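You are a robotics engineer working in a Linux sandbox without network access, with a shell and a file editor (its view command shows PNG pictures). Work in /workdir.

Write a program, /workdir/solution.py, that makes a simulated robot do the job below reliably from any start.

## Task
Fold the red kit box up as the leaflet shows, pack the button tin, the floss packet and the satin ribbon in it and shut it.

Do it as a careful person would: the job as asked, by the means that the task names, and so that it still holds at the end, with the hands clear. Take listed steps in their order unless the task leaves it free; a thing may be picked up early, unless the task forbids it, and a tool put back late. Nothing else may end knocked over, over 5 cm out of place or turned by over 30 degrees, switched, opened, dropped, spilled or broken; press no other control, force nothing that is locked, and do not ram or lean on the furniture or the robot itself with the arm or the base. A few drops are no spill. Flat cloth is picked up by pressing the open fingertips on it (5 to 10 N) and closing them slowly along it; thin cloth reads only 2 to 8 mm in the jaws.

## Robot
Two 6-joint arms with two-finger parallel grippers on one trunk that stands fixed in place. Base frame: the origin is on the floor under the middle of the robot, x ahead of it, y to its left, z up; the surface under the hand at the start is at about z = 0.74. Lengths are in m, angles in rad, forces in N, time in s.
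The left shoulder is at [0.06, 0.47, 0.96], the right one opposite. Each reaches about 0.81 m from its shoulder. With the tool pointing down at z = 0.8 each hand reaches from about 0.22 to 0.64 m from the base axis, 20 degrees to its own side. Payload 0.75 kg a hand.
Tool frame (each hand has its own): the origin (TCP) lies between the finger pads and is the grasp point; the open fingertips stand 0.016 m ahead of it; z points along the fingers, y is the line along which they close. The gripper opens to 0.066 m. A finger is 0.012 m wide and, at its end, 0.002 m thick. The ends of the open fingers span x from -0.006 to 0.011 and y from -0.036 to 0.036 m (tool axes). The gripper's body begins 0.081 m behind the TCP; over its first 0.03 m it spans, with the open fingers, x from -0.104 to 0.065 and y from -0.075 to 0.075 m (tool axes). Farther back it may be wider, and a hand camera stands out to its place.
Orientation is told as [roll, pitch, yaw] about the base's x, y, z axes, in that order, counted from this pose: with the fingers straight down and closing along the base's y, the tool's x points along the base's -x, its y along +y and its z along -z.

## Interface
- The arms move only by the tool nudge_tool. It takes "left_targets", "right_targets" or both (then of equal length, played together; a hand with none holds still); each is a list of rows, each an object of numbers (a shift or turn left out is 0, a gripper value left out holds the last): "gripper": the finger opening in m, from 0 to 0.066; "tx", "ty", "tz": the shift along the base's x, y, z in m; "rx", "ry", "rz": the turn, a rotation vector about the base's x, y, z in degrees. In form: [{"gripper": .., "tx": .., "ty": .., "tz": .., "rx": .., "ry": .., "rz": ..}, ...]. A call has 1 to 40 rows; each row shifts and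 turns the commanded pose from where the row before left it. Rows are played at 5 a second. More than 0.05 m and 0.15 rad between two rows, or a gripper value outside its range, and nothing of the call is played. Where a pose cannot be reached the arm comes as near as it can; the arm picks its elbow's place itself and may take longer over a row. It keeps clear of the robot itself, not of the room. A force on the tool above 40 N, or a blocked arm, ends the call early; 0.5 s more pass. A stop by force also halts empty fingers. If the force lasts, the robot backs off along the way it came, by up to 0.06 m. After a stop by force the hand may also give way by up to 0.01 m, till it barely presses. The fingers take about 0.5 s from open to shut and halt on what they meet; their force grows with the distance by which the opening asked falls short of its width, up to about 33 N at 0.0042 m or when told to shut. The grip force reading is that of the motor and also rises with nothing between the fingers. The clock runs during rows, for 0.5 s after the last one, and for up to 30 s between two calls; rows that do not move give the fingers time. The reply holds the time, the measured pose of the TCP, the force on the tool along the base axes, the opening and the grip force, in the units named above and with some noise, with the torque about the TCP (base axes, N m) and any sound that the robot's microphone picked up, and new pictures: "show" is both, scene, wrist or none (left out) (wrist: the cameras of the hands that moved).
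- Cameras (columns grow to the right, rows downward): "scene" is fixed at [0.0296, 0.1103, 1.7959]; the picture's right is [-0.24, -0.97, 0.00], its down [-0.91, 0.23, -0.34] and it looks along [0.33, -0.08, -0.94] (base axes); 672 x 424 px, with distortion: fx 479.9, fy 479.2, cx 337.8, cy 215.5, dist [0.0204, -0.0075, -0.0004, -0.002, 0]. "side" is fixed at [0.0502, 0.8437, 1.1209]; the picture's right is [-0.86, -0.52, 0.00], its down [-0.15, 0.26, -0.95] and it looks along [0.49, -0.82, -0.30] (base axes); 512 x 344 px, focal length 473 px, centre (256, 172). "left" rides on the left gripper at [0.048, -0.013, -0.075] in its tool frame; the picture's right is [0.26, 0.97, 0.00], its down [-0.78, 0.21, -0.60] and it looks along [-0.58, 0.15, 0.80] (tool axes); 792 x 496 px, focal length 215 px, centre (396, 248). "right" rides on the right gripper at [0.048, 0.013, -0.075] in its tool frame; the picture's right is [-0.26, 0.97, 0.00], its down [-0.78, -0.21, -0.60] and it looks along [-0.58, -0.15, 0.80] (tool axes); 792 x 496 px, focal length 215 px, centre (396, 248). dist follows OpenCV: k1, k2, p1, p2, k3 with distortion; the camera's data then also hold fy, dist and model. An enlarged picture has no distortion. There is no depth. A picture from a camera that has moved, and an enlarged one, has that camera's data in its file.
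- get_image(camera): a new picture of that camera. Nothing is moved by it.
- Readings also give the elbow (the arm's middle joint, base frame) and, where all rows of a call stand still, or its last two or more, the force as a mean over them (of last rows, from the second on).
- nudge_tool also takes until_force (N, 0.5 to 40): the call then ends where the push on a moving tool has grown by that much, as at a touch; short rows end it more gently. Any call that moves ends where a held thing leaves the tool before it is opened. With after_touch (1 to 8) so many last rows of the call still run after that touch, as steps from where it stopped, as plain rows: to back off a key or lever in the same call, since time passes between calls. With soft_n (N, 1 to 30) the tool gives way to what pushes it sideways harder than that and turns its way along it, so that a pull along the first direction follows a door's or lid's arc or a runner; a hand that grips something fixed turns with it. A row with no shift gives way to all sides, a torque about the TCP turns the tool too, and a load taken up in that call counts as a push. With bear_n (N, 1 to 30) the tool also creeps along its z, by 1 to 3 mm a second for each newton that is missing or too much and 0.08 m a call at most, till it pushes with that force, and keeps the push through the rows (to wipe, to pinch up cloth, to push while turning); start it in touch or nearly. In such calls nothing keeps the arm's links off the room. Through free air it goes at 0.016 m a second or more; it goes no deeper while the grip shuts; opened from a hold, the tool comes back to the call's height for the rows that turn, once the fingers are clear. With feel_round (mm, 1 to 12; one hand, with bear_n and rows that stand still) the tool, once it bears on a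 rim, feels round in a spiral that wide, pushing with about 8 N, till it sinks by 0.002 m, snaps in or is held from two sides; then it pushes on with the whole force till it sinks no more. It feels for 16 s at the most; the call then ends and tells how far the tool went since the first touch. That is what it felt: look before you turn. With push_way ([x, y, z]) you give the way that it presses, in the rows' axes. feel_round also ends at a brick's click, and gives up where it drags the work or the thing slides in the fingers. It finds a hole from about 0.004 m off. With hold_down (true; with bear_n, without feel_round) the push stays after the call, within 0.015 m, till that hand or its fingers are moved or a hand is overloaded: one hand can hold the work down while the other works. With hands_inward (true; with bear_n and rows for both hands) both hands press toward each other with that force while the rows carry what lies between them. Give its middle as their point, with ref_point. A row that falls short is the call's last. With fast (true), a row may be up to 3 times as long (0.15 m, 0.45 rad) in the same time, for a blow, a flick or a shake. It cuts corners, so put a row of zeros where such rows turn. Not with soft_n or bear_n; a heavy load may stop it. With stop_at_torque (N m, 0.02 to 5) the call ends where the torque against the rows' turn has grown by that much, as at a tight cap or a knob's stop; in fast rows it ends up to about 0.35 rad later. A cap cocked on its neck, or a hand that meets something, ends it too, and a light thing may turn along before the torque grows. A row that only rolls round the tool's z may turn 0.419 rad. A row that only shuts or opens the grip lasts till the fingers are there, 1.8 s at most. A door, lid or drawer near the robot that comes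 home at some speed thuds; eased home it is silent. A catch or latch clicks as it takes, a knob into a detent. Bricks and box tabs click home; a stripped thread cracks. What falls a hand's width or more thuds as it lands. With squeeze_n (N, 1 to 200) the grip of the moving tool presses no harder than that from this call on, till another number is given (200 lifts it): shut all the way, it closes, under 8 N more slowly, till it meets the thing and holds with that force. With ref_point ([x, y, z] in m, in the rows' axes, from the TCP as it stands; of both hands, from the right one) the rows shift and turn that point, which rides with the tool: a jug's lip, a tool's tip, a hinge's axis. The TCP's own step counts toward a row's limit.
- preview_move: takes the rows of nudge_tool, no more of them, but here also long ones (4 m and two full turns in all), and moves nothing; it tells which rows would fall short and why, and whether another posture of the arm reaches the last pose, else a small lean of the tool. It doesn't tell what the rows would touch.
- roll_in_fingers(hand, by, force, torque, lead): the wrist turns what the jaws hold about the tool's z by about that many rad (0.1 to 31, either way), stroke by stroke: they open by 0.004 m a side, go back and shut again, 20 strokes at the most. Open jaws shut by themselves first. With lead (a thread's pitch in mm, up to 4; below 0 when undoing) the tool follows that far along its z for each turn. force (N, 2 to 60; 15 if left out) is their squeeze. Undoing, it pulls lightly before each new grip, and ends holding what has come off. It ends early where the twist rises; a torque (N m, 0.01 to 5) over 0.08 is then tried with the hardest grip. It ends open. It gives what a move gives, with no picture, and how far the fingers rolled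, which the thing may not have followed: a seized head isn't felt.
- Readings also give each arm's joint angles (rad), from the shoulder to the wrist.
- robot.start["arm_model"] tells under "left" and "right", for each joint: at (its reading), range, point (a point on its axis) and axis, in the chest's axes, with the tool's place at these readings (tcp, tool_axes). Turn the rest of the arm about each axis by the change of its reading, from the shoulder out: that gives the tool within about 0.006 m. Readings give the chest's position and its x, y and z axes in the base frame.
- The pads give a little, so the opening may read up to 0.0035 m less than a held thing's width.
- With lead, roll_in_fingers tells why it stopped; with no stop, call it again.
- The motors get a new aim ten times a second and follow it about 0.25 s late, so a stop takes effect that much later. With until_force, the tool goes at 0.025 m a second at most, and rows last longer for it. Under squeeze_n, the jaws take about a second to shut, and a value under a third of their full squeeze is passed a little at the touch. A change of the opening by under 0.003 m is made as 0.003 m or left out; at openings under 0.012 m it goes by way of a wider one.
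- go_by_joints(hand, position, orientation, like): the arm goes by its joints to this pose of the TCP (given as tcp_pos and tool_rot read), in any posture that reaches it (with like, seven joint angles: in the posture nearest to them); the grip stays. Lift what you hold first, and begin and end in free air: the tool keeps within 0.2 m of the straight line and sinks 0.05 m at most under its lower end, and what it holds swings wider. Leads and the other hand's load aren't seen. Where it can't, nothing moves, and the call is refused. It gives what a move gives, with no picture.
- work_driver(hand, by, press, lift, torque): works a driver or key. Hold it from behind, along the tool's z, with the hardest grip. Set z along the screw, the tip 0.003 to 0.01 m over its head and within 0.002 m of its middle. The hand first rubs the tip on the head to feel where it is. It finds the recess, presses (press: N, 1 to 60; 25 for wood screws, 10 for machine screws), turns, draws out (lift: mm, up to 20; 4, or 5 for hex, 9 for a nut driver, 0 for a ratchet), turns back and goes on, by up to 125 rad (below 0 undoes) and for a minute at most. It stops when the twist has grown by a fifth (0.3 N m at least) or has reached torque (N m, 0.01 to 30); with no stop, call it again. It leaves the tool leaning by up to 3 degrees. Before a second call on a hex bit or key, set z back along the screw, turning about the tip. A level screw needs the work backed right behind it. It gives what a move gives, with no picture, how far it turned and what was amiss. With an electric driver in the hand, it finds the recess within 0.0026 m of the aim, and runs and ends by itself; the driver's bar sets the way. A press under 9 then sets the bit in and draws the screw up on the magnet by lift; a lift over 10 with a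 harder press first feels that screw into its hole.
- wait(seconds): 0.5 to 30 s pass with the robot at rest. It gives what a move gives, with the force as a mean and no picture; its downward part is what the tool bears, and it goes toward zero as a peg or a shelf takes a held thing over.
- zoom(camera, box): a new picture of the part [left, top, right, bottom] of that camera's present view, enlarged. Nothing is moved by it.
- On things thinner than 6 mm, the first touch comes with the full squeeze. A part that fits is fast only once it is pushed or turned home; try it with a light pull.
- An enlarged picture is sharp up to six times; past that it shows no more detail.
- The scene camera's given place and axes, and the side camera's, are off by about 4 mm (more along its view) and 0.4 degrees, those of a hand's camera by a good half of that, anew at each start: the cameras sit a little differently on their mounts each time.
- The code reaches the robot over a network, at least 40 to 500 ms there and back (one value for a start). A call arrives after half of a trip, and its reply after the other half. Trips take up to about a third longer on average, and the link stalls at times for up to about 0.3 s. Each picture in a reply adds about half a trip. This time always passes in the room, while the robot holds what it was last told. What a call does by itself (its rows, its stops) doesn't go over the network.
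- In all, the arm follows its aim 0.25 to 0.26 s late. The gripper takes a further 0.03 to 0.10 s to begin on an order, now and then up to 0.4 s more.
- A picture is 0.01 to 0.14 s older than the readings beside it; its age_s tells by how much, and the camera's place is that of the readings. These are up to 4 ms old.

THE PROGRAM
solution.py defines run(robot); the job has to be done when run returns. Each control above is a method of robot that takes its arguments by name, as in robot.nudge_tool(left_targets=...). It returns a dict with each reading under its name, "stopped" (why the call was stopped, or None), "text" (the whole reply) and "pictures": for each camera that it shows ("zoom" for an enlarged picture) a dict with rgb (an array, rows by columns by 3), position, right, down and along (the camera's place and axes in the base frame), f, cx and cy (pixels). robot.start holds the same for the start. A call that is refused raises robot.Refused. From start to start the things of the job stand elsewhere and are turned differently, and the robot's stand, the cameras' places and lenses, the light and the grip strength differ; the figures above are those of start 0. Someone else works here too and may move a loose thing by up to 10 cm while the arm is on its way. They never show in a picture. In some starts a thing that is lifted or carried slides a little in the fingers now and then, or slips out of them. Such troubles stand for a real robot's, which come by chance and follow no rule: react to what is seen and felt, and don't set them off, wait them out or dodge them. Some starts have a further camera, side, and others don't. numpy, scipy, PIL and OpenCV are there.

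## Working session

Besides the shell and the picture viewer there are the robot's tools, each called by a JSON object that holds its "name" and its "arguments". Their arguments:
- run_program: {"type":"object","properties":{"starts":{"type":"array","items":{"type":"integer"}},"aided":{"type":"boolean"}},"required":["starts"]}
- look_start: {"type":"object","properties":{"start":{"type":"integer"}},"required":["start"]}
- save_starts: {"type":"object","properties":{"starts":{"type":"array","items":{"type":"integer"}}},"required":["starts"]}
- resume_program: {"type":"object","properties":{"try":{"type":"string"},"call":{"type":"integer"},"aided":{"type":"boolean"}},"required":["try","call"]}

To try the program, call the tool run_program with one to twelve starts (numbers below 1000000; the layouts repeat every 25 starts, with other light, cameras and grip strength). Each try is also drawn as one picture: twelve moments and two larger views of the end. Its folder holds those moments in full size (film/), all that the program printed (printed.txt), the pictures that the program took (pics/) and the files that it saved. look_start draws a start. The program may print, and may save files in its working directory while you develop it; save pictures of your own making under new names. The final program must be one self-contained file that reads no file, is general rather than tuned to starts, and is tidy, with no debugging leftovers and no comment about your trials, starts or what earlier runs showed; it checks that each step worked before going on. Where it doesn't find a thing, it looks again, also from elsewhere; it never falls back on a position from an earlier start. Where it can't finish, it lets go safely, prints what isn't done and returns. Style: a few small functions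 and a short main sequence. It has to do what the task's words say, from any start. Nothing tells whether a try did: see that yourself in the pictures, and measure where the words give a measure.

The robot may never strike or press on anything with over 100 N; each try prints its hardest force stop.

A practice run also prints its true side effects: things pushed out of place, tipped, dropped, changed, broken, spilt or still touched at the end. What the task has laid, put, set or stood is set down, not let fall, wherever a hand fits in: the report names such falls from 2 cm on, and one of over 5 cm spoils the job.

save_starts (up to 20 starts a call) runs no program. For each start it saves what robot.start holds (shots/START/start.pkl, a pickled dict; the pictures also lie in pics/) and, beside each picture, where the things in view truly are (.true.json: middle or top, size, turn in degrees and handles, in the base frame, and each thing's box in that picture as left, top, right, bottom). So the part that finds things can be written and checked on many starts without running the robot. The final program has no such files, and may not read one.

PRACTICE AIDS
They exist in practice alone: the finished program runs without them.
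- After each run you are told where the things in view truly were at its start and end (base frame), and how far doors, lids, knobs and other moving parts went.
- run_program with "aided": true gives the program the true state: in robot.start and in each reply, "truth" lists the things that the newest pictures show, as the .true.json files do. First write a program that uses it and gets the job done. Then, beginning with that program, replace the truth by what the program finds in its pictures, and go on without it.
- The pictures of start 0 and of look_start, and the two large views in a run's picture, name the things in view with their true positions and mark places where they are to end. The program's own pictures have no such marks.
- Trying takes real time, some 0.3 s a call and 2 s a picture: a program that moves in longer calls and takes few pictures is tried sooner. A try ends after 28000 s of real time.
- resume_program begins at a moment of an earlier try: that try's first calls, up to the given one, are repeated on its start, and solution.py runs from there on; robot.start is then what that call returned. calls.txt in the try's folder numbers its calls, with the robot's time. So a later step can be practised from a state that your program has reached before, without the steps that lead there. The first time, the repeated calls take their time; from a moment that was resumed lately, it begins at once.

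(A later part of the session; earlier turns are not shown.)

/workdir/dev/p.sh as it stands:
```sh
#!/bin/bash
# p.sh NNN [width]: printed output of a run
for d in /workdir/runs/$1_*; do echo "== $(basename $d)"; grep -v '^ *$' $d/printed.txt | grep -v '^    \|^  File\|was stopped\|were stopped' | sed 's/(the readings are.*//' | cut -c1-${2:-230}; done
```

```bash
cd /workdir; dev/p.sh 029
```

```text
== 029_start6
== resumed #105 t=268
  #110 TRUE (381.0,-49.7,0.8) fs=81 ffe=74 ns=83 nfe=73 
  #116 TRUE (381.0,-51.2,1.0) fs=81 ffe=74 ns=83 nfe=73 
  #122 TRUE (381.0,-51.2,1.0) rim=5 inner=8 fs=81 ffe=74 ns=83 nfe=73 
  #126 TRUE (381.0,-51.4,1.0) front=61 rim=14 inner=17 fs=76 ffe=81 ns=76 nfe=81 
  #129 TRUE (381.0,-51.4,1.0) front=83 rim=12 inner=15 fs=76 ffe=88 ns=76 nfe=88 
  #132 TRUE (381.0,-51.4,1.1) front=93 rim=18 inner=21 fs=76 ffe=103 ns=76 nfe=103 
  #135 TRUE (381.0,-51.5,1.0) front=106 rim=23 inner=23 fs=72 ffe=134 ns=72 nfe=134 
  #138 TRUE (381.0,-51.5,1.1) front=110 rim=24 inner=37 fs=77 ffe=154 ns=77 nfe=154 
  #141 TRUE (381.0,-51.5,1.1) front=111 rim=20 inner=44 fs=78 ffe=156 ns=78 nfe=156 
  #142 !! stopped in row 6 (right hand): the force on the tool passed its limit at 44 N 
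Traceback (most recent call last):
<run_path>.Trouble: stopped in row 6 (right hand): the force on the tool passed its limit at 44 N 
```

```bash
cd /workdir && ls . src dev runs && wc -l src/*.py dev/*.py
```

```text
.:
dev
pics
runs
shots
solution.py
src
start0

dev:
check.py
common.py
e1.py
e2.py
e3.py
e4.py
e5.py
e6.py
harness.py
kin.py
lib0.py
lib1.py
mk.py
mont.py
off.py
p.sh
post.py
s1.py
s10.py
s2.py
s3.py
s4.py
s5.py
s6.py
s7.py
s8.py
s9.py
show.sh
vis0.py

runs:
002_start0
003_start0
004_start0
005_start0
006_start0
007_start0
008_start0
009_start0
010_start0
011_start0
011_start1
011_start6
012_start0
012_start6
013_start6
014_start0
014_start6
015_start0
015_start6
015_start7
016_start0
017_start0
017_start6
017_start7
018_start31
018_start56
018_start6
019_start6
020_start0
020_start6
021_start0
022_start0
022_start6
023_start0
024_start0
025_start0
026_start0
026_start6
027_start6
028_start6
029_start6

src:
a_geom.py
b_arm.py
c_box.py
d_vision.py
e_job.py
f_fold.py
   56 src/a_geom.py
  187 src/b_arm.py
   89 src/c_box.py
  184 src/d_vision.py
   94 src/e_job.py
  179 src/f_fold.py
   66 dev/check.py
   25 dev/common.py
   19 dev/e1.py
   18 dev/e2.py
   15 dev/e3.py
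   30 dev/e4.py
   28 dev/e5.py
   24 dev/e6.py
   88 dev/harness.py
   21 dev/kin.py
   57 dev/lib0.py
   32 dev/lib1.py
   10 dev/mk.py
   12 dev/mont.py
   14 dev/off.py
   26 dev/post.py
   17 dev/s1.py
   18 dev/s10.py
   25 dev/s2.py
   28 dev/s3.py
   62 dev/s4.py
   14 dev/s5.py
   46 dev/s6.py
   35 dev/s7.py
   33 dev/s8.py
    6 dev/s9.py
  101 dev/vis0.py
 1659 total
```

```bash
cd /workdir && cat src/a_geom.py src/b_arm.py src/c_box.py
```

```text
"""Fold the red kit box, pack the tin, the floss and the ribbon, and shut it.

Lengths are in mm and angles in degrees, except joint angles (rad).
"""
import cv2
import numpy as np
from scipy.optimize import least_squares
from scipy.spatial.transform import Rotation

TABLE = 740.0
X, Y, Z = np.eye(3)
inv, norm = np.linalg.inv, np.linalg.norm


class Trouble(Exception):
    """A step did not work."""


# ---------------------------------------------------------------- geometry

def unit(v):
    return np.asarray(v, float) / norm(v)


def pose(p=(0, 0, 0), R=np.eye(3)):
    T = np.eye(4)
    T[:3, :3], T[:3, 3] = R, p
    return T


def carry(T, points):
    return np.asarray(points) @ T[:3, :3].T + T[:3, 3]


def twist(x):
    """Pose from a shift and a rotation vector in degrees."""
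    return pose(x[:3], cv2.Rodrigues(np.radians(np.asarray(x[3:6], float)))[0])


def turn(axis, angle, about=(0, 0, 0)):
    T = twist([0, 0, 0, *(angle * unit(axis))])
    return pose(about - T[:3, :3] @ about, T[:3, :3])


def rotation_between(A, B):
    return np.degrees(Rotation.from_matrix(B[:3, :3] @ A[:3, :3].T).as_rotvec())


def blend(A, B, share):
    R = twist([0, 0, 0, *(share * rotation_between(A, B))])[:3, :3] @ A[:3, :3]
    return pose(A[:3, 3] + share * (B[:3, 3] - A[:3, 3]), R)


def raised(T, by):
    return pose(by * Z) @ T


# -------------------------------------------------------------------- arms

UPPER_ARM, ELBOW_BEND, FOREARM, HAND = np.hypot(300, 60), np.arctan2(60, 300), 300.0, 200.0
JOINT_LOW = np.array([-3.0, -1.7, 0.3, -2.8, 0.25, -2.95])
JOINT_HIGH = np.array([3.0, 1.19, 3.0, 2.8, 2.1, 2.95])
JOINT_LAG = np.array([6, 11, 7.5, 3, 2.5, 5]) * 1e-3
JOINT_STIFFNESS = np.array([85, 240, 240, 60, 125, 40]) * 1e3
OPEN, SHUT = 66.0, 0.0
ROW_TIME, STILL = 0.2, {"tx": 0.0}


def about_y(a):
    return np.array([[np.cos(a), 0, np.sin(a)], [0, 1, 0], [-np.sin(a), 0, np.cos(a)]])


def about_z(a):
    return np.array([[np.cos(a), -np.sin(a), 0], [np.sin(a), np.cos(a), 0], [0, 0, 1]])


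def tool_axes(back, bulge):
    """Tool axes with the wrist toward `back` and the gripper's bulky side toward `bulge`."""
    z = -unit(back)
    y = unit(np.cross(bulge, z))
    return np.array([np.cross(y, z), y, z]).T


def fingertip(R, opening, finger=None, toward=(), depth=0):
    """Offset from the TCP to the fingertips' middle, or to the tip of the finger on the side `finger`.

    For each direction in `toward`, it is moved out to the surface of the fingers' last `depth` mm.
    """
    sides = (1, -1) if finger is None else (np.sign(R[:, 1] @ finger),)
    corners = np.array([R @ [x, side * (opening / 2 + y), 16 - d] for d in (0, depth) for side in sides
                        for x in (-3.5 - 0.4 * d, 7.5 + 0.25 * d) for y in (-0.35 + 0.1 * d, 1.15 + 0.45 * d)])
    middle = corners[:len(corners) // 2].mean(axis=0)
    return middle + sum((way * max((corners - middle) @ way) for way in toward), np.zeros(3))


class Arm:
    """One arm: its kinematics, its calibration and the moves that it makes."""

    def __init__(self, robot, name):
        self.robot, self.name = robot, name
        self.side = 1 if name == "left" else -1
        self.shoulder = np.array([60.0, 470.0 * self.side, 960.0])
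        self.zero, self.mount = np.zeros(6), np.eye(4)
        self.drag, self.load = np.array([0, 1.0, 0, 0, 0, 0]), np.zeros(3)
        self.take_readings(robot.start)
        self.planned = self.joints
        self.aim = self.forward(self.command(self.planned))

    def take_readings(self, reply):
        a, s = reply[self.name + "_joint angles"], self.side
        self.joints = np.array([-s * a[0], a[1], a[3], -s * a[4], a[5], -s * a[6]])
        self.opening = 1000 * reply[self.name + "_gripper_width"]

    def forward(self, q):
        forearm = about_z(q[0]) @ about_y(q[1] + q[2])
        R = forearm @ about_z(q[3]) @ about_y(q[4]) @ about_z(q[5])
        elbow = self.shoulder + about_z(q[0]) @ about_y(q[1] + ELBOW_BEND)[:, 2] * UPPER_ARM
        return pose(elbow + forearm[:, 2] * FOREARM + R[:, 2] * HAND, R)

    def inverse(self, T):
        """The joint readings that put the tool at T, or None if it is out of reach."""
        w = T[:3, 3] - T[:3, 2] * HAND - self.shoulder
        d = norm(w)
        if not 100 < d < UPPER_ARM + FOREARM:
            return None
        lift = np.arccos((UPPER_ARM ** 2 + d ** 2 - FOREARM ** 2) / (2 * UPPER_ARM * d))
        elbow = np.arccos((UPPER_ARM ** 2 + FOREARM ** 2 - d ** 2) / (2 * UPPER_ARM * FOREARM))
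        q = [np.arctan2(w[1], w[0]), np.arccos(w[2] / d) - lift - ELBOW_BEND, np.pi - elbow + ELBOW_BEND]
        M = (about_z(q[0]) @ about_y(q[1] + q[2])).T @ T[:3, :3]
        q += [np.arctan2(M[1, 2], M[0, 2]), np.arccos(np.clip(M[2, 2], -1, 1)), np.arctan2(M[2, 1], -M[2, 0])]
        q = np.array(q) - self.zero
        return q if np.all((JOINT_LOW < q) & (q < JOINT_HIGH)) else None

    def reaches(self, *poses):
        return all(self.inverse(T) is not None for T in poses)

    def solve(self, T):
        q = self.inverse(T)
        if q is None:
            raise Trouble(f"the {self.name} hand can't reach {T[:3, 3].round()}")
        return q

    @property
    def goal(self):
        return self.forward(self.planned + self.zero)

    @property
    def tool(self):
        return self.forward(self.joints + self.zero)

    def command(self, q):
        """The joint command that, with sag, friction and the load, brings the joints to q."""
        T = self.forward(q)
        out = T[:2, 2] @ [np.cos(q[0]), np.sin(q[0])]
        upper, fore = np.sin(q[1] + ELBOW_BEND), np.sin(q[1] + q[2])
        sag = [0, 5.2 * upper + 24.5 * fore + 6.1 * out, 2.9 * fore + 1.3 * out, 0, 4.8 * out, 0]
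        levers = np.array([carry(self.forward(q + dq) - T, 16 * Z) for dq in 1e-4 * np.eye(6)]) / 1e-4
        return q - 1e-3 * np.array(sag) + JOINT_LAG * self.drag + levers @ self.load / JOINT_STIFFNESS

    def line(self, start, *poses):
        """Joint path along straight lines from `start` through the poses."""
        path = []
        for A, B in zip((start, *poses), poses):
            steps = 1 + int(max(norm(B[:3, 3] - A[:3, 3]) / 6, norm(rotation_between(A, B)) / 3))
            path += [self.solve(blend(A, B, (k + 1) / steps)) for k in range(steps)]
        return path

    def rows(self, path, speeds, seconds=0.0):
        """Rows that follow a joint path with a gentle start and end."""
        path = np.array([self.planned, *path])
        tools = [self.forward(q) for q in path]
        shift = norm(np.diff([T[:3, 3] for T in tools], axis=0), axis=1) / speeds
        swing = np.array([norm(rotation_between(A, B)) for A, B in zip(tools, tools[1:])]) / 30
        spin = abs(np.diff(path, axis=0)).max(axis=1) / 0.7
        clock = np.r_[0, np.cumsum(np.max([shift, swing, spin], axis=0) + 1e-9)]
        count = int(np.ceil(max(clock[-1], seconds) / ROW_TIME)) + 2
        k = np.arange(count)
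        pace = np.cumsum(np.minimum(1, np.minimum((k + 1) / 2, (count - k) / 4)))
        times = pace / pace[-1] * clock[-1]
        return sum((self.step(np.array([np.interp(t, clock, joint) for joint in path.T])) for t in times), [])

    def step(self, q):
        """The rows that aim the joints at q."""
        self.drag = np.clip(self.drag + (q - self.planned) / 0.005, -1, 1)
        T = self.forward(self.command(q))
        step = np.r_[(T[:3, 3] - self.aim[:3, 3]) / 1000, rotation_between(self.aim, T)]
        parts = 1 + int(max(norm(step[:3]) / 0.049, norm(step[3:]) / 8.5))
        self.planned, self.aim = q, T
        return [dict(zip(("tx", "ty", "tz", "rx", "ry", "rz"), (step / parts).tolist()))] * parts

    def bear(self, load):
        """The rows that make the fingertips push with this force from now on."""
        rows = []
        for self.load in np.linspace(self.load, load, 4)[1:]:
            rows += self.step(self.planned)
        return rows

    def move(self, *poses, speed=50, seconds=0.0):
        """The rows for straight lines through the poses."""
        return self.rows(self.line(self.goal, *poses), speed, seconds)

    def send(self, rows, **options):
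        play({self: rows}, **options)

    def go(self, *poses, speed=50):
        self.send(self.move(*poses, speed=speed))

    def fly(self, T, opening=None, height=90, way_in=Z):
        """Up, over through free air, and in to T against the direction `way_in`."""
        here = self.goal
        top = TABLE + height
        above = pose(way_in * max(0, (top - T[2, 3]) / way_in[2])) @ T
        up = self.line(here, raised(here, max(0, top - here[2, 3])))
        over = list(np.linspace(up[-1], self.solve(above), 30)[1:])
        down = self.line(above, T)
        rows = self.rows(up + over + down, np.repeat([120, 200, 120], [len(up), len(over), len(down)]))
        if opening is not None:
            clear = min(len(rows) - 1, 2 + len(up) // 4)
            rows[clear] = dict(rows[clear], gripper=opening / 1000)
        self.send(rows)
        slack = self.joints - self.planned
        self.aim = self.forward(self.command(self.planned) + 0.3 * slack)

    def grip(self, opening, squeeze=200):
        """Set the fingers, and return the opening that they came to."""
        self.send([{"gripper": opening / 1000}, STILL], squeeze_n=squeeze)
        return self.opening



def play(plans, **options):
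    """Play each arm's rows, all at the same time."""
    count = max(map(len, plans.values()))
    for k in range(0, count, 40):
        targets = {arm.name + "_targets": (rows + [STILL] * count)[k:min(count, k + 40)] for arm, rows in plans.items()}
        reply = next(iter(plans)).robot.nudge_tool(**targets, **options)
        for arm in plans:
            arm.take_readings(reply)
            if reply["stopped"]:
                arm.planned, arm.drag, arm.load = arm.joints, np.zeros(6), np.zeros(3)
                arm.aim = arm.forward(arm.planned)
        if reply["stopped"]:
            raise Trouble(reply["stopped"])

# ----------------------------------------------------------------- the box
# Box axes: x toward the far side, y toward the front wall, z up, origin in the
# middle of the base. With the lid on the left, that frame is a mirror image.

CARD = 1.6


def mirrored(outline):
    return [(-x, y) for x, y in reversed(outline)]


def both_halves(outline):
    return outline + mirrored(outline)


def box_panels():
    """name: (parent, direction away from the crease, place of the crease, flat outline)"""
    panels = {
        "base": (None, Y, 0, both_halves([(81, -84.6), (81, 84.6)])),
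        "front": ("base", Y, 84.6, both_halves([(81.7, 84.6), (81.7, 136.6)])),
        "rim": ("front", Y, 136.6, both_halves([(78.5, 136.6), (78.5, 141.5)])),
        "inner": ("rim", Y, 141.5, both_halves([(78.5, 141.5), (75.4, 191.5), (62.4, 191.5),
                                                (59.8, 193.6), (29, 193.6), (26.5, 191.5)])),
        "back": ("base", -Y, 84.6, both_halves([(80.8, -136.4), (80.8, -84.6)])),
        "lid": ("back", -Y, 136.4, both_halves([(77.6, -298.5), (77.6, -136.4)])),
        "flap": ("lid", -Y, 298.5, both_halves([(61.3, -343.3), (73.5, -298.5)])),
    }
    side = [(81, -82.2), (133, -82.2), (133, 82.2), (81, 82.2)]
    front_ear = [(131.3, 82.2), (131.3, 122.5), (121, 141.8), (83.4, 141.8), (83.4, 82.2)]
    back_ear = [(83.5, -82.2), (83.5, -138.9), (121.4, -138.9), (131.3, -119.5), (131.3, -82.2)]
    wing = [(77.6, -294.3), (122.3, -276.3), (122.3, -190.7), (113.3, -173.2), (104, -158.9),
            (95, -149.2), (85.5, -143), (77.6, -141.5)]
    for end, out, shape in (("far", X, list), ("near", -X, mirrored)):
        panels[end + " side"] = ("base", out, 81, shape(side))
        panels[end + " front ear"] = (end + " side", Y, 82.2, shape(front_ear))
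        panels[end + " back ear"] = (end + " side", -Y, 82.2, shape(back_ear))
        panels[end + " wing"] = ("lid", out, 77.6, shape(wing))
    return panels


PANELS = box_panels()
SLOT = [(26.3, 78), (26.3, 82), (63.3, 82), (63.3, 78)]
SLOTS = [SLOT, mirrored(SLOT)]


class Box:
    """Where the box lies, and how far each crease is folded."""

    def __init__(self, frame, angles=None):
        self.frame = frame
        self.angles = dict(angles or dict.fromkeys(PANELS, 0.0))

    def folded(self, angles):
        return Box(self.frame, {**self.angles, **angles})

    def panel(self, name):
        """The transform from the flat blank to where this panel is now."""
        parent, out, crease, _ = PANELS[name]
        if parent is None:
            return self.frame
        return self.panel(parent) @ turn(np.cross(out, Z), self.angles[name], out * crease)

    def spot(self, name, along, out, above=0.0):
        """A place on a panel: along its crease, out from it, and above its inner face's plane."""
        _, direction, crease, _ = PANELS[name]
        sideways = abs(np.cross(direction, Z))
        return carry(self.panel(name), sideways * along + direction * (crease + out) + Z * above)

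    def way(self, direction, name="base"):
        return self.panel(name)[:3, :3] @ direction

    def slope(self, name):
        """How steeply a panel rises from its crease."""
        return np.degrees(np.arcsin(self.way(PANELS[name][1], name)[2]))

    def corners(self):
        return np.concatenate([carry(self.panel(name), np.pad(panel[3], ((0, 0), (0, 1))))
                               for name, panel in PANELS.items()])

    def axes(self, lean, bulge):
        """Tool axes with the wrist leaning by so many degrees toward the box's x and y."""
        return tool_axes(self.way([*np.tan(np.radians(lean)), 1]), self.way(bulge))


def lying_at(x, y, yaw, hand_side):
    """Frame of a box whose front wall faces the left (+1) or the right (-1) arm."""
    return pose((x, y, TABLE + CARD / 2), about_z(np.radians(yaw)) @ np.diag([1, hand_side, 1]))
```

```bash
cd /workdir && cat src/e_job.py src/f_fold.py
```

```text
# ------------------------------------------------- looking and calibrating

class Job:
    """The robot's two arms and what is known of the box."""

    def __init__(self, robot):
        self.robot = robot
        self.arms = [Arm(robot, "left"), Arm(robot, "right")]
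        self.box = None

    @property
    def side(self):
        """+1 if the box's front wall faces the left arm, -1 if it faces the right one."""
        return round(np.linalg.det(self.box.frame))

    @property
    def front(self):
        return self.arms[self.side < 0]

    @property
    def rear(self):
        return self.arms[self.side > 0]

    def fly(self, arm, T, opening=None):
        """Take a hand to T, over all that stands up from the box."""
        arm.fly(T, opening, max(30, self.box.corners()[:, 2].max() - TABLE) + 45)

    def picture(self, camera):
        return View(self.robot.get_image(camera=camera)["pictures"][camera])

    def view(self, arm):
        view = self.picture(arm.name)
        view.camera = true_camera(arm, arm.joints, view.camera, arm.zero, arm.mount)
        return view


def true_camera(arm, joints, told, zero, mount):
    return arm.forward(joints + zero) @ mount @ inv(arm.forward(joints)) @ told


def shifted(box, x):
    """The box moved on the table by x, y and a turn."""
    return Box(pose([x[0], x[1], 0]) @ turn(Z, x[2], box.frame[:3, 3]) @ box.frame, box.angles)


def park(arm):
    arm.fly(pose((270, 470 * arm.side, TABLE + 240), tool_axes(Z - 0.2 * X, X)), OPEN, height=220)


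def adjust(job, shots):
    """Find the joints' zeros, the cameras' mounts and the blank's place that explain all shots."""
    box, arm_sigma = job.box, [0.01, 0.006, 0.006, 0.035, 0.035, 0.035, 2.5, 2.5, 2.5, 0.3, 0.3, 0.3]
    sigma, probe = np.r_[arm_sigma, arm_sigma, 30, 30, 5], [0, 0, 130]

    def misfit(x):
        errors = []
        for arm, joints, told, from_box in shots:
            own = x[:12] if arm.side > 0 else x[12:24]
            held = true_camera(arm, joints, told, own[:6], twist(own[6:]))
            seen = shifted(box, x[24:]).frame @ from_box
            errors += [*(carry(held, probe) - carry(seen, probe)) / 0.4, *rotation_between(seen, held) / 0.12]
        return np.r_[errors, x / sigma]

    fit = least_squares(misfit, 0 * sigma, x_scale=sigma)
    for arm, own in zip(job.arms, fit.x[:24].reshape(2, 12)):
        arm.zero, arm.mount = own[:6], twist(own[6:])
    job.box = shifted(box, fit.x[24:])
    return abs(fit.fun[:-len(sigma)]).max()


def calibrate(job):
    """Look at the flat blank from several sides, to learn where the hands truly are."""
    shots = []
    for arm in job.arms:
        flip = np.array([1, arm.side, 1])
        for place, back, bulge in [((410, 150), (-0.2, 0.1, 1), X), ((400, 80), (-0.45, 0.3, 1), -Y),
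                                   ((400, 140), (0.2, -0.1, 1), -X - Y), ((420, 110), (-0.3, -0.25, 1), X - Y),
                                   ((420, 70), (0.1, 0.5, 1), X + Y)]:
            R = tool_axes(back * flip, bulge * flip)
            arm.fly(pose((*place, TABLE + 120) * flip, R), OPEN)
            view = job.picture(arm.name)
            told = view.camera
            view.camera = true_camera(arm, arm.joints, told, arm.zero, arm.mount)
            camera = camera_from_blank(view, job.box)
            if camera is not None:
                shots.append((arm, arm.joints, told, inv(job.box.frame) @ camera))
                adjust(job, shots)
        park(arm)


def look(job, arm, *creases):
    pass



# ----------------------------------------------------------------- folding

def end_of(job, arm):
    """Mirrors box coordinates so that y points to this arm's end of the box."""
    return np.array([1, 1 if arm is job.front else -1, 1])


def survey(job, arm, *creases):
    """Look at the box from above, from this arm's end of it."""
    end = end_of(job, arm)
    R = job.box.axes((-5, 28) * end[:2], Y * end)
    height = max(110, job.box.corners()[:, 2].max() - TABLE + 50)
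    job.fly(arm, pose(carry(job.box.frame, (0, 120, height) * end), R))
    look(job, arm, *creases)


def let_up(arm):
    if arm.load.any():
        arm.send(arm.bear(0 * Z) + arm.move(raised(arm.goal, 20)))


def slide(job, x, y):
    """Slide the box to a place, with a fingertip of each hand on it."""
    target = lying_at(x, y * job.side, 0, job.side)
    spots = np.array([[0, 40, CARD / 2], [0, -190, CARD / 2]])
    starts, ends = carry(job.box.frame, spots), carry(target, spots * 1.01)
    ends += [8 * unit(end - start) for start, end in zip(starts, ends)]
    seconds, plans = norm(ends - starts, axis=1).max() / 60, {}
    for arm, start, end in zip((job.front, job.rear), starts, ends):
        let_up(arm)
        for lean in (0.35, 0.6, 0.85):
            R = tool_axes(Z + lean * (arm.side * Y - 0.3 * X), X + arm.side * Y)
            T = pose(start - fingertip(R, SHUT, toward=[-Z]), R)
            if arm.reaches(T, raised(T, 90), pose(end - start) @ T):
                break
        job.fly(arm, raised(T, 15), SHUT)
        plans[arm] = (arm.move(T, seconds=0.4) + arm.bear(-8 * Z) + arm.bear(4 * unit(end - start) - 8 * Z)
                      + arm.move(pose(end - start) @ T, speed=200, seconds=seconds))
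    play(plans)
    play({arm: arm.bear(0 * Z) + arm.move(raised(arm.goal, 70), speed=100) for arm in plans})
    job.box.frame = target
    survey(job, job.front)


def hold(job, arm, y, brace=np.zeros(3), x=0):
    """Hold the box down with the shut fingers, braced against a push."""
    end = end_of(job, arm)
    R = job.box.axes((0, 28) * end[:2], Y * end)
    T = pose(carry(job.box.frame, (x, y, CARD / 2)) - fingertip(R, SHUT, toward=[-Z]), R)
    let_up(arm)
    job.fly(arm, raised(T, 15), SHUT)
    arm.send(arm.move(T) + arm.bear(brace - 25 * Z))


def lift_edge(job, arm, name, along, length, R):
    """Push a fingertip against a flat panel's edge and swing it up."""
    flat, out = Box(job.box.frame), PANELS[name][1]
    outward = flat.way(out)
    tip = fingertip(R, OPEN, outward, [-Z, -outward])

    def at(radius, angle=0, above=0):
        return pose(flat.folded({name: angle}).spot(name, along, radius, above - CARD / 2) - tip, R)

    job.fly(arm, at(length + 6, above=12), OPEN)
    arm.send(arm.move(at(length + 6)) + arm.bear(-6 * (Z + outward)) + arm.move(at(length - 2), speed=15)
             + arm.bear(-6 * Z - 12 * outward) + 2 * [STILL])
    arm.send(arm.bear(-10 * outward) + 2 * [STILL])
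    rows = []
    for angle in (2, 6, 12, 18, 24, 30, 36, 42):
        arm.load = -10 * flat.folded({name: angle / 2}).way(out, name)
        rows += arm.step(arm.solve(at(length - 2, angle)))
    arm.send(rows + [STILL] + arm.bear(0 * Z) + arm.move(at(length + 10, 40), at(length + 10, 12)))
    job.box.angles[name] = 15


def set_ajar(job, arm, name, *edge):
    for attempt in range(8):
        if job.box.slope(name) > 6:
            return
        lift_edge(job, arm, name, *edge)
        look(job, arm, name)
    raise Trouble(f"the {name} doesn't come up")


def touching(box, name, along, out, R, opening, finger=None, depth=0):
    """The pose in which a fingertip touches a panel's outer face."""
    tip = fingertip(R, opening, finger, [box.way(Z, name)], depth)
    return pose(box.spot(name, along, out, -CARD / 2) - tip, R)


def crease(job, arm, name, least, push):
    """Fold a panel over and hold it there, till it springs back to no less than `least` degrees."""
    top, seconds = (least + 5) / 0.57, 6
    for attempt in range(4):
        way_back = push(top)
        job.robot.wait(seconds=seconds)
        arm.go(*way_back)
        job.box.angles[name] = least + 4
        survey(job, arm, name)
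        if job.box.angles[name] >= least:
            return
        if job.box.angles[name] > 45:
            top, seconds = min(172, top + (least + 4 - job.box.angles[name])), seconds + 5
    raise Trouble(f"the {name} doesn't stay folded")


def fold_flap(job, arm, name, least, along, length, R):
    """Get a finger under a flap that lies on the table, and fold it over."""
    outward = job.box.way(PANELS[name][1])

    def at(angle, out=length - 10):
        return touching(job.box.folded({name: angle}), name, along, out, R, OPEN, outward)

    def push(top):
        set_ajar(job, arm, name, along, length, R)
        first = max(job.box.angles[name] - 30, 3)
        job.fly(arm, at(first, length + 12), OPEN)
        arm.go(*map(at, np.linspace(first, top, 16)))
        return map(at, np.linspace(top, least - 25, 10))

    look(job, arm)
    crease(job, arm, name, least, push)


def fold_side(job, end):
    out = X if end == "far" else -X
    hold(job, job.rear, -38, job.box.way(5 * out))
    fold_flap(job, job.front, end + " side", 80, 12, 52, job.box.axes((12 * out[0], 22), Y))


def fold_ear(job, arm, name, least):
    """Take an ear between the slightly open fingers and turn it in."""
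    side, along = PANELS[name][0], 103 if name.startswith("far") else -103

    def at(box, opening):
        R = tool_axes(Z, -np.sign(along) * box.way(PANELS[name][1], name))
        return touching(box, name, along, 46, R, opening, -box.way(Z, name))

    def push(top):
        job.fly(arm, pose(job.box.way(-10 * Z, name)) @ at(job.box, 26), 26)
        path = [at(job.box.folded({name: a, side: 88}), 8) for a in np.linspace(job.box.angles[name], top, 14)]
        rows = arm.move(*path)
        arm.send([dict(rows[0], gripper=0.008), *rows[1:]])
        return [at(job.box.folded({name: a, side: 88}), 8) for a in np.linspace(top, least, 8)]

    crease(job, arm, name, least, push)


def roll_front(job):
    """Swing the front wall up, roll it over the ears, and pinch its tabs into their slots."""
    arm = job.front
    hold(job, job.rear, -60, job.box.way(5 * Y))
    look(job, arm)
    set_ajar(job, arm, "inner", 0, 50, job.box.axes((0, 15), X))
    box = job.box

    def at(front, roll, opening, lean):
        stage = box.folded({"front": front, "rim": roll, "inner": roll})
        return touching(stage, "inner", 0, 40, box.axes((0, lean), X), opening, box.way(-Y))

    stages = np.array([(max(0, box.angles["front"] - 20), box.angles["inner"] / 2, 0, 32), (58, 20, 0, 32),
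                       (64, 32, 66, 35), (70, 42, 60, 35), (82, 45, 50, 32), (85, 55, 44, 18), (86, 68, 35, 0),
                       (90, 90, 8, 0)])
    job.fly(arm, pose(box.way(25 * Y)) @ at(*stages[0]), SHUT)
    arm.go(*(at(*stage) for stage in np.linspace(stages[0], stages[1], 12)))
    look(job, arm, "front")
    for start, end in zip(stages[1:], stages[2:]):
        rows = []
        for stage in np.linspace(start, end, 8)[1:]:
            rows += [dict(row, gripper=stage[2] / 1000) for row in arm.step(arm.solve(at(*stage)))]
        arm.send(rows, squeeze_n=15)
        look(job, arm, "front")
    arm.grip(SHUT, 15)
    look(job, arm, "rim")
    arm.grip(30)
    job.box.angles.update(front=90, rim=90, inner=90)
    survey(job, arm, "front", "rim", "inner")
```

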